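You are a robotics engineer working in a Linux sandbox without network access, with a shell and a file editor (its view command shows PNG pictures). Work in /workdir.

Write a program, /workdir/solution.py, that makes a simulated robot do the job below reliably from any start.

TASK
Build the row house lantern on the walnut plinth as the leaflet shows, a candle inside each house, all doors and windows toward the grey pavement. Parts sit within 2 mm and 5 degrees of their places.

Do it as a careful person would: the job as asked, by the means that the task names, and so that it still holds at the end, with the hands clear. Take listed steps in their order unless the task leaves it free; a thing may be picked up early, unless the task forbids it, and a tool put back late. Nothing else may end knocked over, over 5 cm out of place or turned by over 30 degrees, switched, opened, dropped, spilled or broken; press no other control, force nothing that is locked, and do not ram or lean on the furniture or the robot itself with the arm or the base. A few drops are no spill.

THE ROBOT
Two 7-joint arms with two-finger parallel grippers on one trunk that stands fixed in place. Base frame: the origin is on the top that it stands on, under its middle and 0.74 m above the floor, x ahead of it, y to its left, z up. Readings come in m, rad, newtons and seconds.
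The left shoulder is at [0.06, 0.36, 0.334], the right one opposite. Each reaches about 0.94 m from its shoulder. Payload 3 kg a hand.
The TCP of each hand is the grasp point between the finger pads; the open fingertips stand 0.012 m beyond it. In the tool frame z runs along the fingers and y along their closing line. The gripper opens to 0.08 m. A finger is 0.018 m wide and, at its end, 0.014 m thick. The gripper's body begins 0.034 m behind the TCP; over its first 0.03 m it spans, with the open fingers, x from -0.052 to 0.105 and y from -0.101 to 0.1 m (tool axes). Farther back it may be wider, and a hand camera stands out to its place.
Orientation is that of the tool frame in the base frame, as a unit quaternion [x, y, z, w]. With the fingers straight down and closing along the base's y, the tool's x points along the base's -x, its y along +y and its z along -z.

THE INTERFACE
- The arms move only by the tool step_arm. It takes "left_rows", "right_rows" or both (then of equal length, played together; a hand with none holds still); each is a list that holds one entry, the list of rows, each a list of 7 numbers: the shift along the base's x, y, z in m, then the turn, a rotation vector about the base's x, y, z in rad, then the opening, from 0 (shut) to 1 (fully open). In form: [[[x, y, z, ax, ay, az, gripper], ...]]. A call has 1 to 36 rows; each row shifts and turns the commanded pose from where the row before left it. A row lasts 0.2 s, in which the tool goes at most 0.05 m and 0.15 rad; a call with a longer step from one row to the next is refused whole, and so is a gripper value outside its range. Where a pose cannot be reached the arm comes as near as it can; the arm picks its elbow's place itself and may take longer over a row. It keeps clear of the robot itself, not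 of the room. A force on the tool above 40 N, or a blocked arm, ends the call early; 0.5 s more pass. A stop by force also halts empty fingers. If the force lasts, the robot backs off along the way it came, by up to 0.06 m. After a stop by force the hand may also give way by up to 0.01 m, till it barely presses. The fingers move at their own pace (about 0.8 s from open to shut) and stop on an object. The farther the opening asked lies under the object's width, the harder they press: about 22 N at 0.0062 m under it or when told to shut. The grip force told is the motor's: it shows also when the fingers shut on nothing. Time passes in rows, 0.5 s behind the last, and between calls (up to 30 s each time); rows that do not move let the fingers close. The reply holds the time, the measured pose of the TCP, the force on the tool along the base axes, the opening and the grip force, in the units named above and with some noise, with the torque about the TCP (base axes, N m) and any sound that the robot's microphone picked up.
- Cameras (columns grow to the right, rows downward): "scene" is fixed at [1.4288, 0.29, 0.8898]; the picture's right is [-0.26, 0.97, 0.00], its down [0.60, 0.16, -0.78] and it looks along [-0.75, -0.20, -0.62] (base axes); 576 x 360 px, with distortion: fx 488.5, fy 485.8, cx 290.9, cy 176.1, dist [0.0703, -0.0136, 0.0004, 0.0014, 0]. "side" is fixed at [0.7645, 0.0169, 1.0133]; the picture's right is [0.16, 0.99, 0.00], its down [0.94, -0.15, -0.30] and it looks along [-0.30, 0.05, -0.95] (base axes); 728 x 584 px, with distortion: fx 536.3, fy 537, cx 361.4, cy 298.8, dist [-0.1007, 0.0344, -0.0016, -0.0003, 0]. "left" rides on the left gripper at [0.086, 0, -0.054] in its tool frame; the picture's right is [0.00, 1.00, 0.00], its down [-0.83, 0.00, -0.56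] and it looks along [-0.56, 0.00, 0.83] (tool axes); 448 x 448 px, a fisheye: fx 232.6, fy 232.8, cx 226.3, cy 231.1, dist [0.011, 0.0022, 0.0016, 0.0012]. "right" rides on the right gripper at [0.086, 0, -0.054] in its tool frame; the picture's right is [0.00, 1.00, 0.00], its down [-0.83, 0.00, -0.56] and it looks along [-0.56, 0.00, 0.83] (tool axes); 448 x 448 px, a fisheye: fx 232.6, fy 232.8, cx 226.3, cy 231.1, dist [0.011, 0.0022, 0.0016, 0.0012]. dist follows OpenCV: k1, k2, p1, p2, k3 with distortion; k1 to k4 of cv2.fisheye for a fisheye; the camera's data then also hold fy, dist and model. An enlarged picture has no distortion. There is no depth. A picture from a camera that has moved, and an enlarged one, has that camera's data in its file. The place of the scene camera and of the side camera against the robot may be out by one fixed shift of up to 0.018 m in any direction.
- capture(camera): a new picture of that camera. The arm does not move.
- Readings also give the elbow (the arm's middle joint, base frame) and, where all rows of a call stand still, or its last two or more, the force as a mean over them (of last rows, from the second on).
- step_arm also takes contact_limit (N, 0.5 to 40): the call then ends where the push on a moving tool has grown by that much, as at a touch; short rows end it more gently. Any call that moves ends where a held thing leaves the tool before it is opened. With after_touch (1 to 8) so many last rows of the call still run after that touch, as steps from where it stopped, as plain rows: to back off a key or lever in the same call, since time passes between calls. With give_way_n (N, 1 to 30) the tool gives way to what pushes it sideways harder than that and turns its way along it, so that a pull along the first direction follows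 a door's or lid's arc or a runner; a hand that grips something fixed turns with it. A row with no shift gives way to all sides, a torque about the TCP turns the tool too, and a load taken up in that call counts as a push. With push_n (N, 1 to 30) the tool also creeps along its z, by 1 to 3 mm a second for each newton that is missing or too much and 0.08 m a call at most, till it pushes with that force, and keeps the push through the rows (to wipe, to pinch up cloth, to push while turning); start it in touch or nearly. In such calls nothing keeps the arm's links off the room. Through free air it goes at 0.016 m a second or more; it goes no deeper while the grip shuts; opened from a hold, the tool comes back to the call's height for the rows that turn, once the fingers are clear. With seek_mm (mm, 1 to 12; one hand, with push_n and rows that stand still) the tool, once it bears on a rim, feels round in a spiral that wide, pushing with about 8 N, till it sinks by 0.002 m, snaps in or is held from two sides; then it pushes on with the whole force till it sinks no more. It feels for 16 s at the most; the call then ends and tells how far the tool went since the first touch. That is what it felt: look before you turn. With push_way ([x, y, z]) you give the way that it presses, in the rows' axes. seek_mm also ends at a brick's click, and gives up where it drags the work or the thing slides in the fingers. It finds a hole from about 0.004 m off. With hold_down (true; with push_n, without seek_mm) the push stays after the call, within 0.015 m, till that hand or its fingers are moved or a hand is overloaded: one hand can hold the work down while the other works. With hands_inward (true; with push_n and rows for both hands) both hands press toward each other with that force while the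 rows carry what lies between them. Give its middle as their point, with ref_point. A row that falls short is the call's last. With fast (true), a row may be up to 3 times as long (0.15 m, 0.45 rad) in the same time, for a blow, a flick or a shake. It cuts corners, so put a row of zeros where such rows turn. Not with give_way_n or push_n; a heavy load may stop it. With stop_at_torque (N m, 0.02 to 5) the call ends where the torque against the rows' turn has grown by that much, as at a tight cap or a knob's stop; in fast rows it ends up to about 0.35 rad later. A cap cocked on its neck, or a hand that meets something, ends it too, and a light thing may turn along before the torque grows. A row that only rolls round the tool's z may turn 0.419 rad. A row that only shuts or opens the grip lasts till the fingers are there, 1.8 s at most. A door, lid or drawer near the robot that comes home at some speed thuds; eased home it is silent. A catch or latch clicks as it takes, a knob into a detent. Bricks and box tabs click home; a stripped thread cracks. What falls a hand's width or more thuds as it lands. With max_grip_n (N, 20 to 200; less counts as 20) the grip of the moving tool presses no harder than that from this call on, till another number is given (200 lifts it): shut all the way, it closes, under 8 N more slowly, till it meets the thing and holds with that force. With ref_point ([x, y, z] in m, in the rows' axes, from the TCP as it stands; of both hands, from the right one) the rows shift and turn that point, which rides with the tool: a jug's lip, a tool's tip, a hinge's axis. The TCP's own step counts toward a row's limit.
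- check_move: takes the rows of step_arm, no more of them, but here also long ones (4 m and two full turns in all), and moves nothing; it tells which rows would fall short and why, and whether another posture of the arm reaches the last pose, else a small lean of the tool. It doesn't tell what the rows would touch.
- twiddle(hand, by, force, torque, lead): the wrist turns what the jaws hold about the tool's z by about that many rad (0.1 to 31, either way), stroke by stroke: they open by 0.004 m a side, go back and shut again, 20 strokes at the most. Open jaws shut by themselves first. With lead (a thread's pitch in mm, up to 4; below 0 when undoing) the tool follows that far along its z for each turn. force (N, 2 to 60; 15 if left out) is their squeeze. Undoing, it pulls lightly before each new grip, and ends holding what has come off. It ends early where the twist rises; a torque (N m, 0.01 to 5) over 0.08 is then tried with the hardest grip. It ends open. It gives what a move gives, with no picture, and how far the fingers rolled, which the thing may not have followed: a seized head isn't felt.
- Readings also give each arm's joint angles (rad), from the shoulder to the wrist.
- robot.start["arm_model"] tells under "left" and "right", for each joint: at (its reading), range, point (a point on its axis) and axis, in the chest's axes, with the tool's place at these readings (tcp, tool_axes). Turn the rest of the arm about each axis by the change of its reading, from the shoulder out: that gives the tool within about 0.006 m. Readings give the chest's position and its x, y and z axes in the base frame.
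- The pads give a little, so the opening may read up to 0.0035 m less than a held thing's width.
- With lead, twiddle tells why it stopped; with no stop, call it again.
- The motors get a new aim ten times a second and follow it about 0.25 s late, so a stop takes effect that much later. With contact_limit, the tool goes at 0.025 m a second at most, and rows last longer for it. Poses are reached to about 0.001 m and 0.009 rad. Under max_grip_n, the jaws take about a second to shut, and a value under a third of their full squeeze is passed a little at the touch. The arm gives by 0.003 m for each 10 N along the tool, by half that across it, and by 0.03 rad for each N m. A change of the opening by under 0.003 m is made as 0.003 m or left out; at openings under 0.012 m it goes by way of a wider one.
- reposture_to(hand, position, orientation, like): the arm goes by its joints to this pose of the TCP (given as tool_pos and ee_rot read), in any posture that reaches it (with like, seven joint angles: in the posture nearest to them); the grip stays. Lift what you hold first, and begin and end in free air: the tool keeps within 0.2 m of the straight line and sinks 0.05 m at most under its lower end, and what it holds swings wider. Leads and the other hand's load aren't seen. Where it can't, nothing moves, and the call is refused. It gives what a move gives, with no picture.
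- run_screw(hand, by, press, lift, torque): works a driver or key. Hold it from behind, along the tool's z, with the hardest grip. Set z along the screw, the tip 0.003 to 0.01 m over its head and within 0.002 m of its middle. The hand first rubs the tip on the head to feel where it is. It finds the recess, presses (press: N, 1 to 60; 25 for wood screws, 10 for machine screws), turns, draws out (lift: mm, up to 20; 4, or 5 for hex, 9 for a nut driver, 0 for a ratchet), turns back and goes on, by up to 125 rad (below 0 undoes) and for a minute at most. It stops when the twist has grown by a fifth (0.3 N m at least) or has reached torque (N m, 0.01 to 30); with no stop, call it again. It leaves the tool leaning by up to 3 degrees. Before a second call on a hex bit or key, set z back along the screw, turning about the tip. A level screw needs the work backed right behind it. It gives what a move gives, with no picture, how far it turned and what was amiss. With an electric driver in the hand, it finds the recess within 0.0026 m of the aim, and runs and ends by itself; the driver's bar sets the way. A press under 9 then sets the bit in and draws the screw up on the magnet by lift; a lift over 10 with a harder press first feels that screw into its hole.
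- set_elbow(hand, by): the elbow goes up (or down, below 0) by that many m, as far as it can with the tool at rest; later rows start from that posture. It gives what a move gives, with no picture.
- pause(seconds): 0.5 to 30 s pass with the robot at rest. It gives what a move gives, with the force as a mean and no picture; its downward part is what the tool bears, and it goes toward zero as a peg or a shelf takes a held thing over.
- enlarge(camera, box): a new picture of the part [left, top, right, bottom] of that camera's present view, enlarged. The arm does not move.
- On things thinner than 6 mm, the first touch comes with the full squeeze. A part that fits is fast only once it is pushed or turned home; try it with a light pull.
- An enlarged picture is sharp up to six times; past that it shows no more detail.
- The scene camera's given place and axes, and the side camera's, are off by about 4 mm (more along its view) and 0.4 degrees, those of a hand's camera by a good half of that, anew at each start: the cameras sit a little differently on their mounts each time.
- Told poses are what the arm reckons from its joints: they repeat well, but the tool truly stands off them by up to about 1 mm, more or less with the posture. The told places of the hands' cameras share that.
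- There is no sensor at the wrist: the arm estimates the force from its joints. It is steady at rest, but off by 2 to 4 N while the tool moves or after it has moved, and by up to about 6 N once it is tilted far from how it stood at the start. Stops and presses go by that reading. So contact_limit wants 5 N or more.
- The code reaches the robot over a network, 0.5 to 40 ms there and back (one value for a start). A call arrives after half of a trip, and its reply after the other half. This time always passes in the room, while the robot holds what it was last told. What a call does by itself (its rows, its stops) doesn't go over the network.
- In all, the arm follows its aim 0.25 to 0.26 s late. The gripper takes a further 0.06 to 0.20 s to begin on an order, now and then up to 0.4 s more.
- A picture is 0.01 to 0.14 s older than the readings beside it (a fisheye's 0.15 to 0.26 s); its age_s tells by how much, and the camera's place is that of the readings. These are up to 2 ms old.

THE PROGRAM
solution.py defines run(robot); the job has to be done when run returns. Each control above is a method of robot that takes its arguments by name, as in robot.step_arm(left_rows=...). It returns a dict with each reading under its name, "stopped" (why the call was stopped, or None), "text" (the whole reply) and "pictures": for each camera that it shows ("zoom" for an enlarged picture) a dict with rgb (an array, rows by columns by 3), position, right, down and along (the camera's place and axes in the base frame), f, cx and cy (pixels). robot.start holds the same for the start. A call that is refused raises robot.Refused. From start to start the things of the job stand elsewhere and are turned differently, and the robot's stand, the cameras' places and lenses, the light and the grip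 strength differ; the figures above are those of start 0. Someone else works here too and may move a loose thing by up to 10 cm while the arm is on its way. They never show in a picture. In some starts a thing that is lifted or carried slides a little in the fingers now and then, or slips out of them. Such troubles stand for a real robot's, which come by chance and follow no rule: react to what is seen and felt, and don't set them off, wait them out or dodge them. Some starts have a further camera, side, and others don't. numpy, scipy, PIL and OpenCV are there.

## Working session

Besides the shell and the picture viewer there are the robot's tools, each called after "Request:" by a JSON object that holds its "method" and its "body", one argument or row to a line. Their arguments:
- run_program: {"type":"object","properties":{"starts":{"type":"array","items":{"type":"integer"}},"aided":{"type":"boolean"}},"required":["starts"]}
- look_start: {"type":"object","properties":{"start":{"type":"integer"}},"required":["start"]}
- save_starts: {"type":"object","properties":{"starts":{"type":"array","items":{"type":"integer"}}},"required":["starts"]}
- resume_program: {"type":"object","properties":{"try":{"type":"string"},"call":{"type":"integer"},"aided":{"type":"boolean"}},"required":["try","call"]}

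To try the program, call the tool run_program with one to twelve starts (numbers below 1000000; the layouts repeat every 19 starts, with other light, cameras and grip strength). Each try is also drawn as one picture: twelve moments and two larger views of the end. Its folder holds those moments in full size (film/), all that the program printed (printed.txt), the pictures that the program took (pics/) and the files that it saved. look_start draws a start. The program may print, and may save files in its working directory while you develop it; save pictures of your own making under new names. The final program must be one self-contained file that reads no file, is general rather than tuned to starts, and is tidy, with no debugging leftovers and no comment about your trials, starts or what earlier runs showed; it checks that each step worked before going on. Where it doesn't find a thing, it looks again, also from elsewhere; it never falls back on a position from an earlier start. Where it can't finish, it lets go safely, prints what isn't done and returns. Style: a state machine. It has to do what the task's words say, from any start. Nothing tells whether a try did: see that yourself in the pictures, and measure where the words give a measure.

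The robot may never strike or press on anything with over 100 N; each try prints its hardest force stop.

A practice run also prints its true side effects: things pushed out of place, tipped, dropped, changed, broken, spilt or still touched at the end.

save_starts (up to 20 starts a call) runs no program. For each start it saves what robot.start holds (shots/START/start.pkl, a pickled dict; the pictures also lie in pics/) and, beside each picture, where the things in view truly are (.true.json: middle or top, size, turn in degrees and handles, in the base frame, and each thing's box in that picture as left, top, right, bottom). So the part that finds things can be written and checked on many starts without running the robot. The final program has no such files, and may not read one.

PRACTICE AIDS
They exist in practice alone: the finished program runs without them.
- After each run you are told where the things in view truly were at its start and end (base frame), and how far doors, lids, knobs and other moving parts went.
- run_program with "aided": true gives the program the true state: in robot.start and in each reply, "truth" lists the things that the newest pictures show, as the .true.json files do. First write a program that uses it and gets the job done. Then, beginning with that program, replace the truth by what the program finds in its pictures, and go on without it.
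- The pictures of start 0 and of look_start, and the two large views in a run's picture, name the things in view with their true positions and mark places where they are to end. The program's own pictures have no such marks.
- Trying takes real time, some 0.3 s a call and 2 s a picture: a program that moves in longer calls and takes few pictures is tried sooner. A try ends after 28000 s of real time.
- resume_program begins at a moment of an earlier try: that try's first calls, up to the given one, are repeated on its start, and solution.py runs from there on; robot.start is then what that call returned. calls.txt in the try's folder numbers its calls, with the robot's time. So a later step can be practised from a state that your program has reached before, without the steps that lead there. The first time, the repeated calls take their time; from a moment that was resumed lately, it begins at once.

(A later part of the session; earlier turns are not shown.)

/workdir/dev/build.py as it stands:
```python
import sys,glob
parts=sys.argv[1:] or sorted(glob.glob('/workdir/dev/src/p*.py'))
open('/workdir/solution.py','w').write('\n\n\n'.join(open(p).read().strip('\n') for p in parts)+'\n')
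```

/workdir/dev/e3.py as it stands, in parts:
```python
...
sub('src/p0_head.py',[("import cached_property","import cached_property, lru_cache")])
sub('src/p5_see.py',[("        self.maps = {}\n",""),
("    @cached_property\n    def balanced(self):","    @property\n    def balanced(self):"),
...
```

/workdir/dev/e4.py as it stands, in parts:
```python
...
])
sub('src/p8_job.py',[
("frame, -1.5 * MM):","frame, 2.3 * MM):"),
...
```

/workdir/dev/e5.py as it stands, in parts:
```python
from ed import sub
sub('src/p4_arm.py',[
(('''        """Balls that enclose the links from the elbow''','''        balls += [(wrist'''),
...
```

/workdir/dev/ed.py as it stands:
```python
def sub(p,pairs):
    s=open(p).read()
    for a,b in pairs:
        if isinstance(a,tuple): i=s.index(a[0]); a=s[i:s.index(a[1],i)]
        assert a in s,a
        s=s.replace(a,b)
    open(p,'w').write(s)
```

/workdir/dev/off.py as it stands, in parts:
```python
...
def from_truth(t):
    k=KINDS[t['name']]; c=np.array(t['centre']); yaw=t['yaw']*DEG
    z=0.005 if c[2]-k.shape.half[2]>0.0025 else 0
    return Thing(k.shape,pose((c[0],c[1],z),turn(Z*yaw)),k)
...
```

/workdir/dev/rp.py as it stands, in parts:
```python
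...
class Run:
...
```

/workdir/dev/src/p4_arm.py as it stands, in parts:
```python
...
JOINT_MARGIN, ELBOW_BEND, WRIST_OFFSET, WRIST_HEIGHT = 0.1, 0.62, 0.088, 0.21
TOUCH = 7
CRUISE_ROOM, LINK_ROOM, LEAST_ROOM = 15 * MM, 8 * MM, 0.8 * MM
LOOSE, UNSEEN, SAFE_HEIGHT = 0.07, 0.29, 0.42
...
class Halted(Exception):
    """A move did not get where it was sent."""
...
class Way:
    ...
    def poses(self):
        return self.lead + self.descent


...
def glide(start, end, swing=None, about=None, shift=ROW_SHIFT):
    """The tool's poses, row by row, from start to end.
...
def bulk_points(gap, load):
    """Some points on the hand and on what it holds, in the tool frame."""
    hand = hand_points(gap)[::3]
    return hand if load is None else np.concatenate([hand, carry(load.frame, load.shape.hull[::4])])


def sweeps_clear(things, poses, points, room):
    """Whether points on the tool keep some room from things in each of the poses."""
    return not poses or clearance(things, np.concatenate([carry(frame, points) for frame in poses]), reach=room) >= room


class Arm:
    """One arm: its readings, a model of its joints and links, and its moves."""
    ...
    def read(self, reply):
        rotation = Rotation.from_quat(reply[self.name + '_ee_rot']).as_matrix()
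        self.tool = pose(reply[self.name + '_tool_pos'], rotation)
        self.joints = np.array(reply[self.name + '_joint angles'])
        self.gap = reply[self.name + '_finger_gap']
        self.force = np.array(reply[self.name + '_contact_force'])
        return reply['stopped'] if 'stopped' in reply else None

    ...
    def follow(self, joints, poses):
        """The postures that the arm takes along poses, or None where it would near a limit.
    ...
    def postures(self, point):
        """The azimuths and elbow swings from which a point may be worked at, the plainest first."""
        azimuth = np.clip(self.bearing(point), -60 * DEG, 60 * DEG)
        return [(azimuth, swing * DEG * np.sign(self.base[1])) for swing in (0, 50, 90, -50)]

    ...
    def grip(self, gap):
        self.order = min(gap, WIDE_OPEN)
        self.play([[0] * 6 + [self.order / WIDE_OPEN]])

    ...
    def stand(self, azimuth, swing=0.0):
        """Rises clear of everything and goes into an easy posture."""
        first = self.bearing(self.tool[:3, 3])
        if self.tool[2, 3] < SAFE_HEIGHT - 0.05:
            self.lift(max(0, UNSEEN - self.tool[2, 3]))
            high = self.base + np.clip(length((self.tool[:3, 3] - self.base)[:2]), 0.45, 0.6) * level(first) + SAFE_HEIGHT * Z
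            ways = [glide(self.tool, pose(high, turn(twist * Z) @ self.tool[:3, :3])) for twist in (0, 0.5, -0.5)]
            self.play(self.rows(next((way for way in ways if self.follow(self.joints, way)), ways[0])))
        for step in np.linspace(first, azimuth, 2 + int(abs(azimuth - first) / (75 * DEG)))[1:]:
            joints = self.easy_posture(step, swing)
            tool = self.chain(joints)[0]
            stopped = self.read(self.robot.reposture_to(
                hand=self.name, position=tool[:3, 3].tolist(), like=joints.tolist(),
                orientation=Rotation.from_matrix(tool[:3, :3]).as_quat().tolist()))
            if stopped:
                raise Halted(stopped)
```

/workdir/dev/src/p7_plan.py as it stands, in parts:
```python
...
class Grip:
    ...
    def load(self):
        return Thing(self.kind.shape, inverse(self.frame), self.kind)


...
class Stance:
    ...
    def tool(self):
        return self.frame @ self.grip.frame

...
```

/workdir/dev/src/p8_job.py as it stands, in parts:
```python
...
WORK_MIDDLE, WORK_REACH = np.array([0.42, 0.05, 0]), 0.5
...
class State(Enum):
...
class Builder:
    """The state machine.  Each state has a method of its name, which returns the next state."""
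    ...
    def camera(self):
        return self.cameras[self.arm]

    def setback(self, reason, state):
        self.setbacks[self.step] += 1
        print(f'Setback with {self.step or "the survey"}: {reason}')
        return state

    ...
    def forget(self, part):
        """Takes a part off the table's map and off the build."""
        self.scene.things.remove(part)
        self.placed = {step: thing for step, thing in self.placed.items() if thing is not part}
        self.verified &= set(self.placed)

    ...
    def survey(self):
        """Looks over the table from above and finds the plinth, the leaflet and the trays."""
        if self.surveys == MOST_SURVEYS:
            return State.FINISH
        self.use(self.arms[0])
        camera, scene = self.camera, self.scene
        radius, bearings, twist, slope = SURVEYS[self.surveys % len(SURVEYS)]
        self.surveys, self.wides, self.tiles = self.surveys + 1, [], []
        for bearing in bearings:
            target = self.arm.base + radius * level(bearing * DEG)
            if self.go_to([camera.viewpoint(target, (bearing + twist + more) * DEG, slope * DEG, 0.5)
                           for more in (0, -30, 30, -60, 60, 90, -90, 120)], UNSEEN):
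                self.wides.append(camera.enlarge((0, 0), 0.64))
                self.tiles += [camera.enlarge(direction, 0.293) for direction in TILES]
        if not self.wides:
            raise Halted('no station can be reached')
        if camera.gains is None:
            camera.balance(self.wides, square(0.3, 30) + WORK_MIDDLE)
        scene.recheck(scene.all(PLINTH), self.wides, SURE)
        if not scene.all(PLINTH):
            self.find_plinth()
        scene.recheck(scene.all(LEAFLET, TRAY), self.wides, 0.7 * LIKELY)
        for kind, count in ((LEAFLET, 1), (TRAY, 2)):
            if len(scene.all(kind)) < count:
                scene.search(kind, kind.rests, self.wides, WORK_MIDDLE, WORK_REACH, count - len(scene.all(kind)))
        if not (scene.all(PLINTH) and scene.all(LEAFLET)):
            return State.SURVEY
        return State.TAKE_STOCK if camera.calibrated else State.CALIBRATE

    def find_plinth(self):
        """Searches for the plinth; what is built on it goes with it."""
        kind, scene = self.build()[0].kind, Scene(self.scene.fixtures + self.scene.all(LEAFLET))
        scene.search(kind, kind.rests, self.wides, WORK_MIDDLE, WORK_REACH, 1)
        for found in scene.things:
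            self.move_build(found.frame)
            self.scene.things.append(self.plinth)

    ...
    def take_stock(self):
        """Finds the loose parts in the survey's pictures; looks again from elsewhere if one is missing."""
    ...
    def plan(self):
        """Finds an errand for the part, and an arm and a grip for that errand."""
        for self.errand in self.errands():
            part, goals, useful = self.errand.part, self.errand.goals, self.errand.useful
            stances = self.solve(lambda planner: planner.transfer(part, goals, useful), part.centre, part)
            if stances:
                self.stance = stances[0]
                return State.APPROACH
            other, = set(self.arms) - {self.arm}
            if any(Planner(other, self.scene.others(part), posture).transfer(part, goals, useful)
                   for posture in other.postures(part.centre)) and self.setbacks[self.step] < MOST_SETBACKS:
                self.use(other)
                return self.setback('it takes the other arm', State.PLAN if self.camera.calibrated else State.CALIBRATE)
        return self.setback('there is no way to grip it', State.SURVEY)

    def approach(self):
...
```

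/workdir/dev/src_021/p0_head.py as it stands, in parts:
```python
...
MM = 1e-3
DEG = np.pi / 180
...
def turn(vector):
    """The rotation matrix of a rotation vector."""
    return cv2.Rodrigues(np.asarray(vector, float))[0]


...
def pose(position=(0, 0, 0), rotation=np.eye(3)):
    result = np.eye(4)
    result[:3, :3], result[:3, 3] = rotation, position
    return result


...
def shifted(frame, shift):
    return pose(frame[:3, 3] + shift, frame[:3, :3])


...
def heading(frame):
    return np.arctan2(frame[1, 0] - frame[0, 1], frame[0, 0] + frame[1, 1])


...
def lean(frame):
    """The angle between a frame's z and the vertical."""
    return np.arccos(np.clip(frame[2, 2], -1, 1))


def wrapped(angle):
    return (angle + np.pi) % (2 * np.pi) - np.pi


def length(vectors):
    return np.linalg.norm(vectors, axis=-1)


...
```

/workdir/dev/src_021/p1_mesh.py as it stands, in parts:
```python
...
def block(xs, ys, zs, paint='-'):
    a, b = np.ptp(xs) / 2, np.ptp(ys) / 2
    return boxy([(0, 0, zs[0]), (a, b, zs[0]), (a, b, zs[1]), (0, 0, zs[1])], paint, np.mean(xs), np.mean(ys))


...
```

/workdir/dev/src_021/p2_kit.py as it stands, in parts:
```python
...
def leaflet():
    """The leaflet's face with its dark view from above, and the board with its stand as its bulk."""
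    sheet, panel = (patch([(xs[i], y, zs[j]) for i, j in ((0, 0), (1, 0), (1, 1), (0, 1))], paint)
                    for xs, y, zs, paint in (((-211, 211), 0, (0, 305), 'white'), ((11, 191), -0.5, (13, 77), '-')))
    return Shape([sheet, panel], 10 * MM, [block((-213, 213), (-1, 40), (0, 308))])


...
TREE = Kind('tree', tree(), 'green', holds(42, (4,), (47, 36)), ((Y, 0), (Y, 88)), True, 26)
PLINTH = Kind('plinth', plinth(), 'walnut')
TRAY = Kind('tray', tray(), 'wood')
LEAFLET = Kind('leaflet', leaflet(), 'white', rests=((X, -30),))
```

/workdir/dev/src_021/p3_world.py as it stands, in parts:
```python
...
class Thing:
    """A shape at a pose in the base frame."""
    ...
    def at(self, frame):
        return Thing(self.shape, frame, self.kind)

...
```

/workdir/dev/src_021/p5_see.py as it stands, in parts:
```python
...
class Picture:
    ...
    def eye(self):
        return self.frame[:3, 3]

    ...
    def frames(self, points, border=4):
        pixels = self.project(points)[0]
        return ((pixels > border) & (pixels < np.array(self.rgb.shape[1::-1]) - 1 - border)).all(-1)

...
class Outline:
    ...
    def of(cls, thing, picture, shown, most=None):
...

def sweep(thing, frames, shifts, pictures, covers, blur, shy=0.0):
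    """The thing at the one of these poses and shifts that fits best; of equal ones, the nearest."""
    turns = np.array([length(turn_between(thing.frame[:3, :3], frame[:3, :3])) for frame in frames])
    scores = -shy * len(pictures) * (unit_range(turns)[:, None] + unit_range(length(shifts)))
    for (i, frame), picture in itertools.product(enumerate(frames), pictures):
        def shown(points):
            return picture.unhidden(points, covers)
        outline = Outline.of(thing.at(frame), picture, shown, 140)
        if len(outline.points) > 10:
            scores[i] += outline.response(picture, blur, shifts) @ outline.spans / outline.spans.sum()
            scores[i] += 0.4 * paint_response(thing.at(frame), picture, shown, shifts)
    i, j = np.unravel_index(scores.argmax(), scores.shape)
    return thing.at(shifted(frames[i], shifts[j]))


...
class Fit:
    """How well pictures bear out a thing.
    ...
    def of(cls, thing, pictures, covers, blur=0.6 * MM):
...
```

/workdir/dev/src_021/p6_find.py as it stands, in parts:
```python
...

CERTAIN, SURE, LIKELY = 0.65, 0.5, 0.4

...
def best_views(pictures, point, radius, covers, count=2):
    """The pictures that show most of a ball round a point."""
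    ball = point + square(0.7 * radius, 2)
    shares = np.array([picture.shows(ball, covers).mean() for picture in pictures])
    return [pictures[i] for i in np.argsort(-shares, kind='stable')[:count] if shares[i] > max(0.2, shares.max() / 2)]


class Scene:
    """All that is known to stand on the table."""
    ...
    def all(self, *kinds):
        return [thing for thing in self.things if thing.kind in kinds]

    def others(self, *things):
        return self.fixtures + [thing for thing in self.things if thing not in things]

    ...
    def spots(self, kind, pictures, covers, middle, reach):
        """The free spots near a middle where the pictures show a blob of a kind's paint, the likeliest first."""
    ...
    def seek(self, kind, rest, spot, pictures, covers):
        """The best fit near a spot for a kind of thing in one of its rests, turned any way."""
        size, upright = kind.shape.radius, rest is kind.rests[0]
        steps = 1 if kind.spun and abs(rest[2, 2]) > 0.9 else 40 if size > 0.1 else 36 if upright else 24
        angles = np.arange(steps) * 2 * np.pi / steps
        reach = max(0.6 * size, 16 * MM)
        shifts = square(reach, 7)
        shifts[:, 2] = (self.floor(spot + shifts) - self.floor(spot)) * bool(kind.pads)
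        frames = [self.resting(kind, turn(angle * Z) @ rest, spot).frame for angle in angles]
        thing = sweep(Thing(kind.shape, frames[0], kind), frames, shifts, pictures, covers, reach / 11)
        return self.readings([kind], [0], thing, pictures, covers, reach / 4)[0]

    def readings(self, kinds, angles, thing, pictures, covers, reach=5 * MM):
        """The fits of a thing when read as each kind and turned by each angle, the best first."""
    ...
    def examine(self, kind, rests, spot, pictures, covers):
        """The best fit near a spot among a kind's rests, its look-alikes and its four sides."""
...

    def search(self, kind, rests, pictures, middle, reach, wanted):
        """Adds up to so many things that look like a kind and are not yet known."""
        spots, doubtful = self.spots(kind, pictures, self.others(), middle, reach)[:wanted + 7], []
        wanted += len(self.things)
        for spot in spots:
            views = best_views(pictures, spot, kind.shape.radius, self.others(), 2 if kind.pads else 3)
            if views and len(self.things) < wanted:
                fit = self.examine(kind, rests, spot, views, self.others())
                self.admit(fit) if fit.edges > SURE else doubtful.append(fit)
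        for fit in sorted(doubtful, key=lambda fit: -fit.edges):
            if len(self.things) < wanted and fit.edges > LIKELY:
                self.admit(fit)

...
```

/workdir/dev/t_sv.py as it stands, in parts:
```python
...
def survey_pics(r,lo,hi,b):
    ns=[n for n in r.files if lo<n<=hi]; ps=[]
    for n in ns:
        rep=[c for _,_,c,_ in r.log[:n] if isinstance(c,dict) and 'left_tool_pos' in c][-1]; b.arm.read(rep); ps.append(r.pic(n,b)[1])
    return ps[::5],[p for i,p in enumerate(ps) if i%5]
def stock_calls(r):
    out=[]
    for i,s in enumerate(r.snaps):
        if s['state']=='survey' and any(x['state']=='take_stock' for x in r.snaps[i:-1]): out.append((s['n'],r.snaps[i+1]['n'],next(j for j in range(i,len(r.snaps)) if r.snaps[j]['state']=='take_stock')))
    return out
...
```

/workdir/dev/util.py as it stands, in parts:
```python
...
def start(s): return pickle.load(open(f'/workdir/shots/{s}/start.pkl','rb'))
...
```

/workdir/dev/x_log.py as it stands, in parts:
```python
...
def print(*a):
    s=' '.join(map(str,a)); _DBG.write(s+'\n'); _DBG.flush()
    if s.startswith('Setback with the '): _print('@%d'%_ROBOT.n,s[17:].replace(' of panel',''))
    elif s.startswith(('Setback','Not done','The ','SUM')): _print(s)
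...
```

View /tmp/a.png

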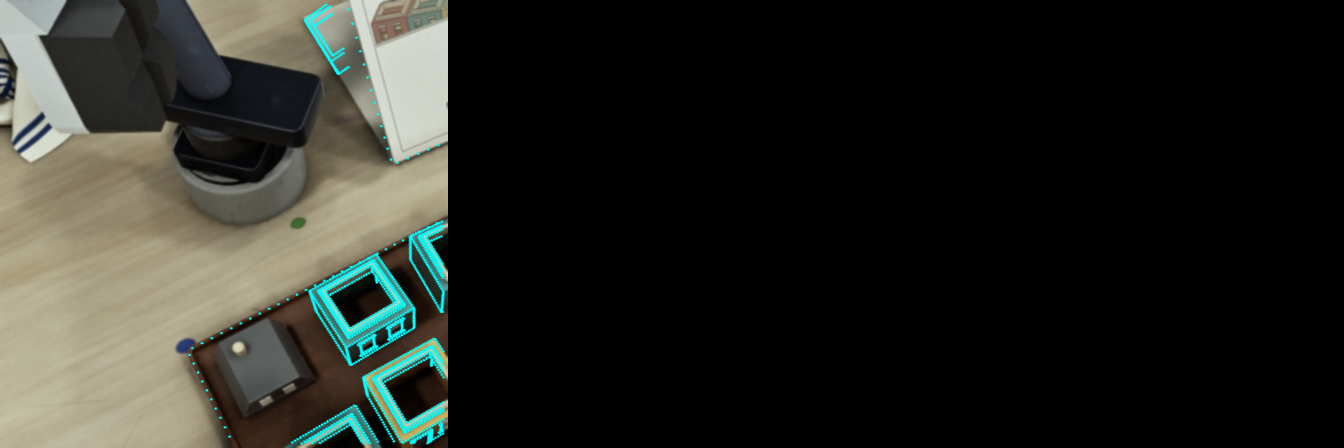

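```bash
cd /workdir/dev; cat src/p1_mesh.py; python3 - <<'EOF'
from rp import *
np.set_printoptions(precision=2,suppress=True,linewidth=160)
for name,n in (('023_start31',568),('023_start32',633)):
    r=Run(name)
    for k in range(n-3,n+8):
        nm,kw,c,_=r.log[k-1]
        if nm=='reposture_to': print(k,'REPOSTURE',np.array(kw['position']),np.array(kw['like']),c if isinstance(c,str) else '')
        elif nm=='step_arm': print(k,len(kw['left_rows'][0]),np.array(c['left_joint angles']),np.array(c['left_tool_pos']),np.array(c['left_elbow']),c['stopped'])
EOF
```

```text
# ---------------------------------------------------------------- shapes

def loft(rings, paints):
    """A solid through anticlockwise rings (mm), closed at both ends.

    paints names the colour of each band between two rings, or of all; '-' is no set colour.
    """
    rings = np.array(rings, float) * MM
    paints = paints.split()
    return rings, paints * (len(rings) - 1) if len(paints) == 1 else paints


def boxy(profile, paints, x=0.0, y=0.0):
    """A loft of rectangles, each given as half width, half depth and height."""
    return loft([[(x + i * a, y + j * b, z) for i, j in ((1, -1), (1, 1), (-1, 1), (-1, -1))]
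                 for a, b, z in profile], paints)


def block(xs, ys, zs, paint='-'):
    a, b = np.ptp(xs) / 2, np.ptp(ys) / 2
    return boxy([(0, 0, zs[0]), (a, b, zs[0]), (a, b, zs[1]), (0, 0, zs[1])], paint, np.mean(xs), np.mean(ys))


def circle(radius, sides):
    angles = np.arange(sides) * 2 * np.pi / sides
    return 2 * radius / (1 + np.cos(np.pi / sides)) * np.stack([np.cos(angles), np.sin(angles)], 1)


def lathed(profile, paints, x=0.0, y=0.0, sides=24):
    """A loft of circles, each given as radius and height."""
    return loft([[(x + a, y + b, z) for a, b in circle(r, sides)] for r, z in profile], paints)


def patch(outline, paint):
    """A flat patch of paint that shows on the side from which its outline runs anticlockwise."""
    middle = [np.mean(outline, 0)] * len(outline)
    return loft([middle, outline, middle], '- ' + paint)


def prisms_of(rings):
    """Upright prisms that enclose a loft: centre, half sizes and the radius of the corners."""
    for lower, upper in zip(rings, rings[1:]):
        rise = upper[:, 2].min() - lower[:, 2].max()
        if rise < 1 * MM:
            continue
        steps = 1 + int(np.abs(upper - lower)[:, :2].max() / (7 * MM))
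        for step in range(steps):
            points = np.concatenate([lower + (upper - lower) * (step + k) / steps for k in (0, 1)])
            half = np.ptp(points, axis=0) / 2
            yield [*(points.min(0) + half), *half, half[:2].min() if len(lower) > 4 else 0]


class Shape:
    """The faces, edges, colours and bulk of a thing.  Its origin is the middle of its foot."""

    def __init__(self, lofts, spacing=2 * MM, bulk=None):
        self.lofts, quads, paints, edges = lofts, [], [], []
        for rings, bands in lofts:
            sides = rings.shape[1]
            after = np.roll(rings, -1, axis=1)
            quads.append(np.stack([rings[:-1], after[:-1], after[1:], rings[1:]], 2).reshape(-1, 4, 3))
            face = len(paints) + np.arange(len(bands) * sides).reshape(-1, sides)
            paints += [paint for paint in bands for _ in range(sides)]
            for i, j in itertools.product(range(len(bands)), range(sides)):
                edges.append((rings[i, j], rings[i + 1, j], face[i, j], face[i, j - 1]))
                if i:
                    edges.append((rings[i, j], after[i, j], face[i, j], face[i - 1, j]))
        self.quads = np.concatenate(quads)
        self.paints = np.array(paints)
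        areas = np.cross(self.quads[:, 2] - self.quads[:, 0], self.quads[:, 3] - self.quads[:, 1]) / 2
        self.normals, self.areas = unit(areas), length(areas)
        self.vertices = np.unique(self.quads.reshape(-1, 3).round(6), axis=0)
        self.prisms = np.array([prism for rings, _ in bulk or lofts for prism in prisms_of(rings)])
        low, high = (self.prisms[:, :3] - self.prisms[:, 3:6]).min(0), (self.prisms[:, :3] + self.prisms[:, 3:6]).max(0)
        self.centre, self.half = (high + low) / 2, (high - low) / 2
        self.radius = length(self.half)
        self.sample_edges(edges, spacing)
        self.sample_faces(2 * spacing)
        self.hull = np.concatenate([self.edge_points, self.skin])

    def sample_edges(self, edges, spacing):
        starts, ends, first, second = (np.array(column) for column in zip(*edges))
        bend = dots(self.normals[first], self.normals[second])
        spans = length(ends - starts)
        counts = ((bend < 0.9999) & (spans > 0.7 * MM)) * np.maximum(1, np.round(spans / spacing)).astype(int)
        edge = np.repeat(np.arange(len(counts)), counts)
        share = (np.concatenate([np.arange(n) for n in counts]) + 0.5) / counts[edge]
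        self.edge_points = starts[edge] + share[:, None] * (ends - starts)[edge]
        self.edge_ways = unit(ends - starts)[edge]
        self.edge_spans = spans[edge] / counts[edge]
        self.edge_faces = np.stack([first, second], 1)[edge]
        self.edge_creased = (bend < np.cos(40 * DEG))[edge]

    def sample_faces(self, spacing):
        count = int(self.areas.sum() / spacing ** 2)
        steps = np.arange(count) + 0.5
        self.skin_faces = np.searchsorted(np.cumsum(self.areas), steps / count * self.areas.sum())
        u, v = (0.1 + 0.8 * (steps * ratio % 1)[:, None] for ratio in (0.7548777, 0.5698403))
        a, b, c, d = self.quads[self.skin_faces].transpose(1, 0, 2)
        self.skin = (a + u * (b - a)) * (1 - v) + (d + u * (c - d)) * v

    def facing(self, eye):
        return dots(self.normals, eye - self.quads[:, 0]) > 1e-9

    def hides(self, eye, points):
        """Which points lie behind one of the faces, as seen from an eye."""
        front = self.facing(eye)
        corners, normals, rays = self.quads[front] - eye, self.normals[front], points - eye
        behind = rays @ normals.T < dots(normals, corners[:, 0]) - 0.05 * MM
        for fence in np.cross(corners, np.roll(corners, -1, axis=1)).transpose(1, 2, 0):
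            behind &= rays @ fence <= 1e-16
        return behind.any(1)

    def edges_seen(self, eye):
        """The edge samples that show from an eye, as outline or as crease."""
        fronts = self.facing(eye)[self.edge_faces].sum(1)
        index = np.flatnonzero((fronts == 1) | (fronts == 2) & self.edge_creased)
        return index[~self.hides(eye, self.edge_points[index])]

    def skin_seen(self, eye):
        """The painted samples that show from an eye, and how squarely they face it."""
        slant = dots(self.normals[self.skin_faces], unit(eye - self.skin))
        index = np.flatnonzero((slant > 0.15) & (self.paints[self.skin_faces] != '-'))
        index = index[~self.hides(eye, self.skin[index])]
        return index, slant[index]

    def crossed(self, eye, points):
        """Which lines of sight from an eye pass through the bulk on the way to their points."""
        rays = (points - eye)[:, None] + 1e-12
        centres, halves = self.prisms[:, :3] - eye, self.prisms[:, 3:6] - 0.5 * MM
        first, second = (centres - halves) / rays, (centres + halves) / rays
        enter, leave = np.minimum(first, second).max(2), np.maximum(first, second).min(2)
        return ((enter < leave) & (enter < 1) & (leave > 0)).any(1)

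    def distance(self, points):
        """How far points lie outside the bulk; negative inside."""
        corner = self.prisms[:, 6]
        beyond = np.abs(points[:, None] - self.prisms[:, :3]) - self.prisms[:, 3:6]
        x, y, z = beyond[..., 0] + corner, beyond[..., 1] + corner, beyond[..., 2]
        flat = np.hypot(np.maximum(x, 0), np.maximum(y, 0)) + np.minimum(np.maximum(x, y), 0) - corner
        return (np.hypot(np.maximum(flat, 0), np.maximum(z, 0)) + np.minimum(np.maximum(flat, z), 0)).min(1)
565 1 [ 0.41  0.92  0.95  2.27 -1.35  0.55  0.1 ] [ 0.07 -0.15  0.03] [0.29 0.19 0.49] None
566 8 [-0.13  0.75  1.77  2.31 -0.78  0.99 -0.19] [ 0.07 -0.15  0.29] [0.27 0.31 0.58] None
567 5 [-0.18  0.76  2.01  2.1  -0.64  1.29 -0.23] [ 0.07 -0.15  0.42] [0.26 0.32 0.59] None
568 REPOSTURE [ 0.5  -0.11  0.39] [0.83 0.27 0.   1.55 0.   1.32 0.  ] it found no way there; nothing moved
570 3 [-0.18  0.75  2.06  2.01 -0.6   1.38 -0.25] [ 0.07 -0.15  0.46] [0.26 0.32 0.59] None
571 REPOSTURE [ 0.5  -0.11  0.39] [0.83 0.27 0.   1.55 0.   1.32 0.  ] 
574 28 [ 0.38  0.61  0.27  1.86 -0.22  0.86 -3.07] [0.55 0.   0.08] [0.28 0.25 0.55] None
630 1 [ 0.4   0.96  0.97  2.23 -1.31  0.6  -0.04] [ 0.08 -0.16  0.03] [0.3  0.19 0.48] None
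631 8 [-0.08  0.78  1.73  2.25 -0.79  1.04 -0.28] [ 0.08 -0.16  0.29] [0.28 0.29 0.57] None
632 5 [-0.14  0.76  1.96  2.04 -0.64  1.31 -0.34] [ 0.08 -0.16  0.42] [0.26 0.31 0.58] None
633 REPOSTURE [ 0.53 -0.08  0.39] [0.75 0.27 0.   1.55 0.   1.32 0.  ] it found no way there; nothing moved
635 3 [-0.12  0.75  2.    1.96 -0.61  1.4  -0.35] [ 0.08 -0.16  0.46] [0.26 0.31 0.59] None
638 17 [-0.33  1.33  1.37  2.03 -1.3   1.41 -2.3 ] [ 0.4  -0.06  0.08] [0.38 0.38 0.39] None
```

```bash
cd /workdir/dev; cat > t_st.py <<'EOF'
from t_sv import *
for name in sys.argv[2:]:
  r=Run(name)
  for lo,hi,j in stock_calls(r)[:int(sys.argv[1])]:
    b=r.at(r.snaps[j]['n']+1); b.scene.things=b.scene.all(TRAY,PLINTH,LEAFLET)+list(b.placed.values()); b.wides,b.tiles=survey_pics(r,lo,hi,b); t0=time.process_time(); b.take_stock()
    bad=[]; loose=[a for a in b.scene.things if a.kind.pads]
    for t in [from_truth(t) for t in b.truth if t['name']!='walnut plinth']:
        m=min(loose,key=lambda a:length(a.centre-t.centre))
        if not(length(m.centre-t.centre)<4*MM and m.kind is t.kind and lean(m.frame)<.1): bad.append((t.kind.name,m.kind.name,round(length(m.centre-t.centre)*1e3),round(lean(m.frame)/DEG)))
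    print(name,lo,len(b.scene.things),'%.0fs'%(time.process_time()-t0),bad,[round(lean(t.frame)/DEG) for t in b.scene.all(TREE) if lean(t.frame)>.1] or '',flush=True)
EOF
cat > all_st.sh <<'EOF'
export OMP_NUM_THREADS=1
R=($(cd /workdir/runs; ls 02*/calls.pkl | cut -d/ -f1)); A=(); B=()
for i in "${!R[@]}"; do if ((i%2)); then A+=(${R[i]}); else B+=(${R[i]}); fi; done
python3 t_st.py $1 "${A[@]}" > /tmp/s1.txt 2>&1 & python3 t_st.py $1 "${B[@]}" > /tmp/s2.txt 2>&1; wait; sort /tmp/s1.txt /tmp/s2.txt | cut -c1-200
EOF
bash all_st.sh 1
```

```text
020_start7 0 21 18s [] 
021_start11 0 21 18s [] 
021_start16 0 21 16s [] 
021_start9 0 21 19s [] 
022_start19 0 21 19s [] 
022_start20 0 21 19s [] 
022_start22 0 21 15s [] 
022_start33 0 21 13s [] 
022_start36 0 21 11s [] 
022_start37 0 21 23s [('mansard roof', 'mansard roof', 15, 115)] 
023_start23 0 21 22s [('mansard roof', 'mansard roof', 9, 164)] 
023_start25 0 21 17s [] 
023_start27 0 20 21s [('mansard roof', 'teal upper floor', 83, 0)] 
023_start29 0 21 16s [('mansard roof', 'mansard roof', 14, 117)] 
023_start31 0 21 13s [] 
023_start32 0 21 16s [('mansard roof', 'mansard roof', 14, 117)] 
023_start34 0 21 25s [('mansard roof', 'teal upper floor', 82, 0), ('chimney pot', 'chimney pot', 3, 84)] 
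```

```bash
cd /workdir/dev; cat > e6.py <<'EOF'
from ed import sub
sub('src/p5_see.py',[
('''def sweep(thing, frames, shifts, pictures, covers, blur, shy=0.0):
    """The thing at the one of these poses and shifts that fits best; of equal ones, the nearest."""
''','''def matches(thing, frames, shifts, pictures, covers, blur, shy=0.0):
    """The thing at those of these poses and shifts that fit best, each in another place; a shy search prefers the near."""
'''),
('''    i, j = np.unravel_index(scores.argmax(), scores.shape)
    return thing.at(shifted(frames[i], shifts[j]))
''','''    while True:
        i, j = np.unravel_index(scores.argmax(), scores.shape)
        yield thing.at(shifted(frames[i], shifts[j]))
        scores[:, length(shifts - shifts[j]) < 3.5 * blur] = -np.inf


def sweep(*search):
    return next(matches(*search))
'''),
])
sub('src/p6_find.py',[
('''        thing = sweep(Thing(kind.shape, frames[0], kind), frames, shifts, pictures, covers, reach / 11)
        return self.readings([kind], [0], thing, pictures, covers, reach / 4)[0]
''','''        guesses = matches(Thing(kind.shape, frames[0], kind), frames, shifts, pictures, covers, reach / 11)
        fits = [self.readings([kind], [0], guess, pictures, covers, reach / 4)[0]
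                for guess in itertools.islice(guesses, 4 if upright else 1)]
        return max(fits, key=lambda fit: fit.evidence)
'''),
])
sub('src/p2_kit.py',[
("[block((-213, 213), (-1, 40), (0, 308))])","[block((-213, 213), (-1, 40), (0, 308)), block((-213, 213), (0, 130), (0, 120))])"),
])
EOF
python3 e6.py; bash all_st.sh 1
```

```text
020_start7 0 21 15s [] 
021_start11 0 21 14s [] 
021_start16 0 21 14s [] 
021_start9 0 21 15s [] 
022_start19 0 21 16s [] 
022_start20 0 21 15s [] 
022_start22 0 21 13s [] 
022_start33 0 21 14s [] 
022_start36 0 21 14s [] 
022_start37 0 21 15s [] 
023_start23 0 21 19s [] 
023_start25 0 21 30s [] 
023_start27 0 21 20s [] 
023_start29 0 21 21s [] 
023_start31 0 21 21s [] 
023_start32 0 21 21s [] 
023_start34 0 21 22s [('chimney pot', 'chimney pot', 3, 84)] 
```

```bash
cd /workdir/dev; cat > e7.py <<'EOF'
from ed import sub
sub('src/p4_arm.py',[
('''        """Rises clear of everything and goes into an easy posture."""
        first = self.bearing(self.tool[:3, 3])
        if self.tool[2, 3] < SAFE_HEIGHT - 0.05:
''','''        """Rises clear of everything, swings away from the mast and goes into an easy posture."""
        outward, bearing = np.sign(self.base[1]), self.bearing(self.tool[:3, 3])
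        first = outward * max(outward * bearing, -EASY_BEARING)
        if self.tool[2, 3] < SAFE_HEIGHT - 0.05 or first != bearing:
'''),
("np.clip(self.bearing(point), -60 * DEG, 60 * DEG)","np.clip(self.bearing(point), -EASY_BEARING, EASY_BEARING)"),
("TOUCH = 7\n","TOUCH, EASY_BEARING = 7, 60 * DEG\n"),
])
sub('src/p8_job.py',[
('''        return self.setback('there is no way to grip it', State.SURVEY)
''','''        if self.step not in self.placed:
            self.forget(self.part)
        return self.setback('there is no way to grip it', State.SURVEY)
'''),
])
EOF
python3 e7.py; cat > t_big2.py <<'EOF'
from t_sv import *
for name in sys.argv[2:]:
    r=Run(name); lo,hi,j=stock_calls(r)[0]
    b=r.at(r.snaps[j+1]['n']+1); ref=b.scene.all(TRAY,PLINTH,LEAFLET); wides,tiles=survey_pics(r,lo,hi,b); b.camera.error=np.eye(4)
    S=Scene(b.scene.fixtures); t0=time.process_time()
    for kind,count in ((PLINTH,1),(LEAFLET,1),(TRAY,2)): S.search(kind,kind.rests,wides,WORK_MIDDLE,WORK_REACH,count)
    out=[]
    for t in ref:
        m=min(S.all(t.kind),key=lambda a:length(a.centre-t.centre),default=None)
        out.append('%s %s'%(t.kind.name,'none' if m is None else '%.0f e%.2f'%(length(m.centre-t.centre)*1e3,Fit.of(m,best_views(wides,m.centre,m.shape.radius,S.others(m),3),S.others(m)).edges)))
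    print(name,'%.0fs'%(time.process_time()-t0),*out,flush=True)
EOF
sed 's/t_st.py/t_big2.py/g' all_st.sh > all_big.sh; bash all_big.sh 1
```

```text
020_start7 4s plinth 2 e0.57 tray 1 e0.76 tray 2 e0.70 leaflet 4 e0.64
021_start11 4s plinth 3 e0.56 leaflet 1 e0.69 tray 4 e0.72 tray 4 e0.66
021_start16 4s plinth 4 e0.58 leaflet 2 e0.62 tray 4 e0.75 tray 4 e0.72
021_start9 4s plinth 2 e0.60 leaflet 3 e0.72 tray 2 e0.72 tray 1 e0.71
022_start19 7s plinth 4 e0.43 leaflet 7 e0.60 tray 3 e0.71 tray 3 e0.60
022_start20 4s plinth 2 e0.55 leaflet 4 e0.66 tray 2 e0.79 tray 2 e0.72
022_start22 4s plinth 1 e0.50 leaflet 5 e0.49 tray 2 e0.70 tray 2 e0.63
022_start33 4s plinth 2 e0.61 leaflet 2 e0.70 tray 3 e0.73 tray 2 e0.72
022_start36 4s plinth 2 e0.55 leaflet 4 e0.58 tray 2 e0.77 tray 2 e0.68
022_start37 4s plinth 1 e0.52 leaflet 1 e0.66 tray 2 e0.70 tray 1 e0.63
023_start23 4s plinth 3 e0.59 leaflet 3 e0.69 tray 2 e0.74 tray 3 e0.74
023_start25 6s plinth 2 e0.48 leaflet 2 e0.66 tray 2 e0.74 tray 2 e0.65
023_start27 4s plinth 1 e0.54 leaflet 3 e0.77 tray 2 e0.66 tray 1 e0.64
023_start29 5s plinth 3 e0.40 leaflet 6 e0.62 tray 6 e0.64 tray 2 e0.59
023_start31 4s plinth 3 e0.60 leaflet 3 e0.78 tray 3 e0.69 tray 4 e0.71
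023_start32 8s plinth 3 e0.47 leaflet 6 e0.74 tray 3 e0.60 tray 4 e0.67
023_start34 4s plinth 3 e0.51 leaflet 3 e0.64 tray 3 e0.76 tray 3 e0.75
```

```bash
cd /workdir/dev; cat > t_big3.py <<'EOF'
from t_sv import *
for name in sys.argv[2:]:
    r=Run(name); lo,hi,j=stock_calls(r)[0]
    b=r.at(r.snaps[j+1]['n']+1); ref=b.plinth; wides,tiles=survey_pics(r,lo,hi,b); b.camera.error=np.eye(4)
    S=Scene(b.scene.fixtures); out=[]
    for spot in S.spots(PLINTH,wides,S.others(),WORK_MIDDLE,WORK_REACH)[:8]:
        v=best_views(wides,spot,PLINTH.shape.radius,S.others(),3)
        if v:
            f=S.examine(PLINTH,PLINTH.rests,spot,v,S.others()); ok=length(f.thing.centre-ref.centre)<.01 and abs(wrapped(heading(f.thing.frame)-heading(ref.frame)))<.1
            out.append(('*' if ok else '')+'%.2f/%.2f'%(f.edges,f.paint)+('(lead %.0f)'%(f.lead*1e3) if ok else ''))
    print(name,*out,flush=True)
EOF
sed 's/t_st.py/t_big3.py/g' all_st.sh > all_big.sh; bash all_big.sh 1
```

```text
020_start7 *0.57/0.72(lead 2267) 0.15/0.09 0.21/0.16
021_start11 *0.56/0.76(lead 2183) 0.12/0.13 0.12/0.14 0.16/0.20
021_start16 *0.58/0.74(lead 2178) 0.14/0.15 0.21/0.09 0.17/0.20
021_start9 *0.60/0.75(lead 2596) 0.13/0.10 0.18/0.18
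022_start19 *0.43/0.73(lead 1326) 0.15/0.14 0.22/0.11
022_start20 *0.55/0.71(lead 2295)
022_start22 *0.50/0.72(lead 1507) 0.13/0.12 0.22/0.17 0.15/0.21
022_start33 *0.61/0.70(lead 2785) 0.16/0.18 0.17/0.10 0.18/0.09
022_start36 *0.55/0.78(lead 2065) 0.15/0.12 0.22/0.11
022_start37 *0.52/0.72(lead 1740) 0.11/0.14 0.19/0.12
023_start23 *0.59/0.69(lead 2291) 0.14/0.11 0.19/0.23 0.20/0.05
023_start25 *0.48/0.74(lead 1524) 0.13/0.18 0.11/0.14
023_start27 *0.54/0.77(lead 2498)
023_start29 *0.40/0.67(lead 1204) 0.17/0.21
023_start31 *0.60/0.73(lead 2568) 0.13/0.08 0.17/0.10 0.18/0.21
023_start32 *0.48/0.72(lead 1657) 0.14/0.09 0.18/0.23 0.16/0.10
023_start34 *0.51/0.72(lead 1733) 0.16/0.13 0.26/0.11 0.16/0.22
```

```bash
cd /workdir/dev; cat > e8.py <<'EOF'
from ed import sub
sub('src/p6_find.py',[
("CERTAIN, SURE, LIKELY = 0.65, 0.5, 0.4","CERTAIN, SURE, LIKELY, FAINT = 0.65, 0.5, 0.4, 0.3"),
("middle, reach, wanted):","middle, reach, wanted, bar=LIKELY):"),
("if len(self.things) < wanted and fit.edges > LIKELY:","if len(self.things) < wanted and fit.edges > bar:"),
])
sub('src/p8_job.py',[
("self.wides, 0.7 * LIKELY)","self.wides, FAINT)"),
("WORK_MIDDLE, WORK_REACH, 1)","WORK_MIDDLE, WORK_REACH, 1, FAINT)"),
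])
EOF
python3 e8.py; cd ../runs; grep -B9 -A7 "does not go down" 023_start25/debug.txt | cut -c1-170; python3 ../dev/moves.py 023_start25 70 90 | cut -c1-150 | head; grep -A14 "== the chimney" 023_start31/debug.txt | grep -v "examine\|choose" | cut -c1-260 | head -32; tail -22 023_start31/debug.txt | cut -c1-300
```

```text
plan>APPROACH n62 t82 real151 cpu0 left final=True az12 tilt-0 gap47 at [0.   0.   0.02]
    refit@66 candle e0.97 p0.74 s194 moved [0.1 0.4 0.7] err 1.0 0.7 y0.0
    feel -0.4 force [-0.9  0.7 -0.3]
grasp>TRANSPORT n71 t92 real160 cpu0 gap 33.0
    held@76 e0.67 p0.61 s167 moved [-0.3  0.1  0. ] turn 0.0 err 0.4 -0.2 y0.0
    build@77 True err 1.3 -1.0 y0.1
    refit@77 plinth e0.74 p0.74 s2119 moved [-0.1  0.2 -0.2] err 1.3 -0.8 y0.1
    stopped@81: in row 8 (left hand): the force on the tool changed by as much as was asked; the c
    feel 3.4 force [-2.   0.3 -0.9]
Setback with the candle of panel 2: it does not go down
    held@86 e0.68 p0.58 s169 moved [0.3 0.1 3.5] turn 0.1 err 0.6 -0.3 y0.0
    build@87 True err 0.2 -0.1 y0.1
    refit@87 plinth e0.73 p0.74 s2068 moved [ 0. -0. -0.] err 0.2 -0.1 y0.1
    feel 0.2 force [-0.1 -1.7 -0.4]
    trim [0.5 0.2 0.3]
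    build@111 True err 0.2 0.1 y0.1
choose>INSPECT n111 t130 real210 cpu0 == the candle of panel 2
74 step_arm battery candle [0.518 0.202 0.021]>[0.409 0.016 0.092] y-6
79 step_arm battery candle [0.41  0.016 0.093]>[ 0.441 -0.017  0.1  ] y-6
80 step_arm battery candle [ 0.441 -0.017  0.1  ]>[ 0.441 -0.017  0.039] y-5
81 step_arm battery candle [ 0.441 -0.017  0.039]>[ 0.441 -0.017  0.032] y-5
84 step_arm battery candle [ 0.441 -0.017  0.032]>[0.41  0.016 0.088] y-5
89 step_arm battery candle [0.41  0.016 0.089]>[ 0.441 -0.017  0.101] y-5
90 step_arm battery candle [ 0.441 -0.017  0.101]>[ 0.441 -0.017  0.043] y-5
plan>APPROACH n683 t876 real987 cpu1 left final=True az120 tilt0 gap28 at [0.   0.   0.02]
    refit@687 chimney pot e0.91 p0.85 s129 moved [-2.2  1.   0.2] err -1.8 1.9 y0.0
    feel -0.1 force [-0.7 -0.5  1.4]
grasp>TRANSPORT n692 t889 real994 cpu0 gap 14.4
    held@697 e0.78 p0.60 s120 moved [ 0.  -0.4 -0.1] turn 0.0 err 1.1 0.0 y0.0
    build@698 True err 0.8 0.7 y0.5
    refit@698 mansard roof e0.80 p0.82 s248 moved [-0.   0.1 -0.4] err 0.5 0.6 y-0.2
    feel 0.8 force [-0.3 -0.9  4. ]
    trim [-0.2  0.1  1.1]
    build@714 True err 0.7 1.1 y0.4
plan>APPROACH n720 t918 real1032 cpu0 left final=True az-12 tilt-0 gap28 at [0.   0.   0.02]
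    refit@724 chimney pot e0.91 p0.90 s129 moved [0.  0.1 0.2] err 0.3 1.1 y0.0
    feel 0.2 force [-1.  -0.4  1.9]
grasp>TRANSPORT n729 t928 real1038 cpu0 gap 14.8
    held@734 e0.74 p0.59 s122 moved [ 0.9 -0.1 -0.2] turn 0.0 err 1.4 0.1 y0.0
    build@735 True err 0.6 1.2 y0.4
    refit@735 flat roof e0.91 p0.88 s382 moved [ 0.3 -0.   0.5] err 0.9 0.1 y-0.3
    feel 0.3 force [-0.6 -0.3  1.6]
    trim [-0.9 -0.   0.6]
    build@759 True err 0.5 1.5 y0.4
    gauge@775 4 views cam [0.3 1.7 0.2] [ 0.27 -0.03 -0.04] plinth e0.83 err -0.1 1.8 y0.5
    6(-0.5 0.1 z0.6 y-0.1 e65) 10(-0.3 0.3 z0.7 y0.6 e79) 11(-0.1 -0.4 z0.5 y-0.1 e79) 12(0.7 0.6 z0.5 y0.5 e69) 13(0.3 -0.5 z0.6 y0.0 e61) 14(1.0 1.0 z0.8 y0.0 e66)
plan>APPROACH n781 t988 real1101 cpu3 left final=True az-24 tilt-30 gap38 at [0.021 0.    0.04 ]
    refit@785 tree e0.83 p0.84 s224 moved [-0.   0.  -1.1] 
    feel -0.8 force [2.  0.1 1.1]
grasp>TRANSPORT n790 t1000 real1106 cpu0 gap 24.3
    held@795 e0.63 p0.35 s236 moved [-0.2 -0.5 -0.2] turn 0.0 
    build@796 True err 0.0 1.9 y0.5
    refit@796 plinth e0.77 p0.52 s706 moved [-0.1  0.1 -0.1] err -0.0 2.0 y0.5
    feel 0.3 force [ 0.7 -0.3  2. ]
    trim [0.2 0.1 0.6]
    build@806 True err 0.2 1.8 y0.4
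    build@842 True err 0.2 1.2 y0.5
choose>MEASURE n842 t1079 real1172 cpu0 == the tree of panel 8
    gauge@858 4 views cam [0.3 1.7 0.3] [ 0.26 -0.04 -0.04] plinth e0.83 err -0.3 1.9 y0.5
    6(-0.5 0.0 z0.5 y-0.0 e66) 10(-0.3 0.2 z0.5 y0.6 e77) 11(-0.2 -0.3 z0.3 y-0.0 e75) 12(0.6 0.7 z0.3 y0.5 e70) 13(0.1 -0.3 z0.3 y0.0 e61) 14(0.9 1.1 z0.5 y0.0 e65) 15(1.2 -0.1 z-0.1 y0.0 e62) 16(-0.3 -0.0 z-0.4 y0.0 e59)
choose>FINISH n858 t1101 real1189 cpu0 == the tree of panel 8
MEASURE 8 views; camera [0.4 1.5 0.2] [ 0.22 -0.05  0.02]
OFF red ground floor     3  -0.1  -0.4  -0.2 yaw -0.2
OFF teal ground floor    3  -0.1  -0.3  -0.3 yaw  0.2
OFF yellow ground floor  3   0.0   0.2  -0.6 yaw -0.1
OFF red upper floor      4  -0.4   0.1   0.1 yaw -0.0
OFF teal upper floor     4   0.3  -0.2  -0.0 yaw  0.0
OFF yellow upper floor   4   0.3  -0.4   0.2 yaw  0.1
OFF teal upper floor     5   0.9   0.5   0.0 yaw  0.3
OFF gable roof           6  -0.0   0.5   0.2 yaw  0.5
OFF mansard roof         6   0.0  -0.4   0.2 yaw  0.2
OFF flat roof            6   0.9   0.7   0.2 yaw  0.6
OFF chimney pot          7   0.5  -0.2   0.2 yaw  0.0
OFF chimney pot          7   1.2   1.3   0.4 yaw  0.0
OFF tree                 8   1.2  -0.0  -0.4 yaw  0.0
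OFF tree                 8  -0.1  -0.0  -0.4 yaw  0.0
The lantern is built.
SUM calls 897 t 1162 real 1228 maxcpu 16 rss 398 worst 1.8 0.4 chimney pot
```

```bash
cd /workdir/dev; cat > stats.py <<'EOF'
import re,glob,sys,numpy as np
np.set_printoptions(precision=2,suppress=True,linewidth=170)
O={};D=[];T=[];REL={}
sup={6:3,7:4,8:5,9:7,10:6,11:8,12:9,13:11,14:12}
for f in sorted(g for p in sys.argv[1:] for g in glob.glob('/workdir/runs/%s*/debug.txt'%p)):
    s=open(f).read(); off=[list(map(float,m)) for m in re.findall(r'OFF .{20} \d +(\S+) +(\S+) +(\S+)',s)]
    if len(off)!=14: continue
    off={i+3:np.array(o[:2]) for i,o in enumerate(off)}
    last=s[s.rindex('gauge@'):].split('\n')[1]
    for i,x,y in re.findall(r'(\d+)\((\S+) (\S+) z',last): D.append((int(i),float(x),float(y),*off[int(i)]))
    for i in off: O.setdefault(i,[]).append(off[i]); REL.setdefault(i,[]).append(off[i]-off.get(sup.get(i),0))
    T+=[list(map(float,m.split())) for m in re.findall(r'trim \[(.*?)\]',s)]
for i in O: o=np.array(O[i]); r=np.array(REL[i]); print(i,'mean',o.mean(0),'sd',o.std(0),'max %.2f'%np.hypot(*o.T).max(),' rel mean',r.mean(0),'sd',r.std(0),'max',np.abs(r).max(0))
D=np.array(D); e=D[:,1:3]-D[:,3:5]; print('audit-dev sd',e.std(0),'max',np.hypot(*e.T).max(),'slope',(D[:,1:3]*D[:,3:5]).sum()/(D[:,3:5]**2).sum())
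T=np.hypot(*np.array(T)[:,:2].T); print('trim',len(T),np.percentile(T,[50,75,90,95,99]))
EOF
python3 stats.py 022 023
```

```text
3 mean [0.12 0.11] sd [0.22 0.39] max 1.03  rel mean [0.12 0.11] sd [0.22 0.39] max [0.5 0.9]
4 mean [-0.18  0.08] sd [0.2  0.23] max 0.58  rel mean [-0.18  0.08] sd [0.2  0.23] max [0.5 0.4]
5 mean [-0.18  0.18] sd [0.29 0.25] max 0.82  rel mean [-0.18  0.18] sd [0.29 0.25] max [0.8 0.8]
6 mean [-0.16 -0.08] sd [0.41 0.32] max 1.00  rel mean [-0.27 -0.19] sd [0.25 0.43] max [0.5 0.9]
7 mean [ 0.01 -0.04] sd [0.2  0.35] max 0.73  rel mean [ 0.18 -0.13] sd [0.28 0.29] max [0.7 0.7]
8 mean [ 0.07 -0.15] sd [0.37 0.21] max 0.63  rel mean [ 0.24 -0.33] sd [0.3  0.27] max [0.6 0.9]
9 mean [0.16 0.02] sd [0.4  0.39] max 1.03  rel mean [0.15 0.06] sd [0.4  0.44] max [0.8 0.9]
10 mean [0.07 0.1 ] sd [0.62 0.18] max 1.50  rel mean [0.23 0.18] sd [0.37 0.25] max [0.9 0.5]
11 mean [0.   0.03] sd [0.4  0.28] max 0.81  rel mean [-0.07  0.18] sd [0.26 0.23] max [0.5 0.6]
12 mean [0.14 0.17] sd [0.58 0.55] max 1.40  rel mean [-0.02  0.15] sd [0.26 0.22] max [0.5 0.6]
13 mean [0.13 0.17] sd [0.57 0.37] max 1.10  rel mean [0.13 0.13] sd [0.3  0.22] max [0.8 0.4]
14 mean [0.13 0.29] sd [0.54 0.5 ] max 1.77  rel mean [-0.01  0.12] sd [0.22 0.37] max [0.4 0.6]
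15 mean [0.62 0.01] sd [0.47 0.26] max 1.30  rel mean [0.62 0.01] sd [0.47 0.26] max [1.3 0.5]
16 mean [-0.37  0.19] sd [0.51 0.34] max 1.39  rel mean [-0.37  0.19] sd [0.51 0.34] max [1.2 0.7]
audit-dev sd [0.2  0.14] max 0.9055385138137418 slope 0.8671213060549701
trim 206 [0.22 0.32 0.41 0.44 0.78]
```

```bash
cd /workdir/dev; cat > x_fault.py <<'EOF'
_FAULT={}
_transport=Builder.transport
def _faulty(b):
    if not _FAULT:
        rng=np.random.default_rng(int(abs(b.robot.start['left_tool_pos'][0]*b.robot.start['right_tool_pos'][1])*1e8))
        _FAULT.update(rng=rng,drops=set(rng.choice(17,4,replace=False).tolist()))
    rng,i,arm=_FAULT['rng'],b.steps.index(b.step),b.arm
    if i in _FAULT['drops'] and b.errand.final:
        def drive(poses):
            _FAULT['drops'].discard(i); k=max(3,int(len(poses)*rng.uniform(.2,.7))); Arm.drive(arm,poses[:k]); tilt=0
            if rng.random()<.75:
                way=glide(arm.tool,shifted(arm.tool,.03*Z)); way+=glide(way[-1],way[-1]@pose(rotation=turn(55*DEG*Y)))
                if arm.follow(arm.joints,way) and sweeps_clear(b.scene.others(),way,bulk_points(arm.gap,arm.load),10*MM): Arm.drive(arm,way); tilt=55
            arm.grip(.08); arm.grip(0)
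            raise Halted('INJECTED drop tilt %d at %s'%(tilt,arm.tool[:3,3].round(2)))
        arm.drive=drive
    try: return _transport(b)
    finally: arm.__dict__.pop('drive',None)
Builder.transport=_faulty
EOF
python3 build.py src/p*.py x_fault.py x_log.py; python3 - <<'EOF'
import pickle,glob
for f in sorted(glob.glob('/workdir/runs/023*/calls.pkl'))[:4]:
    s=pickle.load(open(f,'rb'))['start']; print(s['left_tool_pos'],s['right_tool_pos'])
EOF
```

```text
[0.5649, 0.2817, 0.2986] [0.5989, -0.1758, 0.3326]
[0.5615, 0.3734, 0.2642] [0.6282, -0.1417, 0.2952]
[0.5986, 0.2511, 0.2484] [0.5154, -0.2169, 0.3315]
[0.6317, 0.2672, 0.3482] [0.5992, -0.2297, 0.2701]
```

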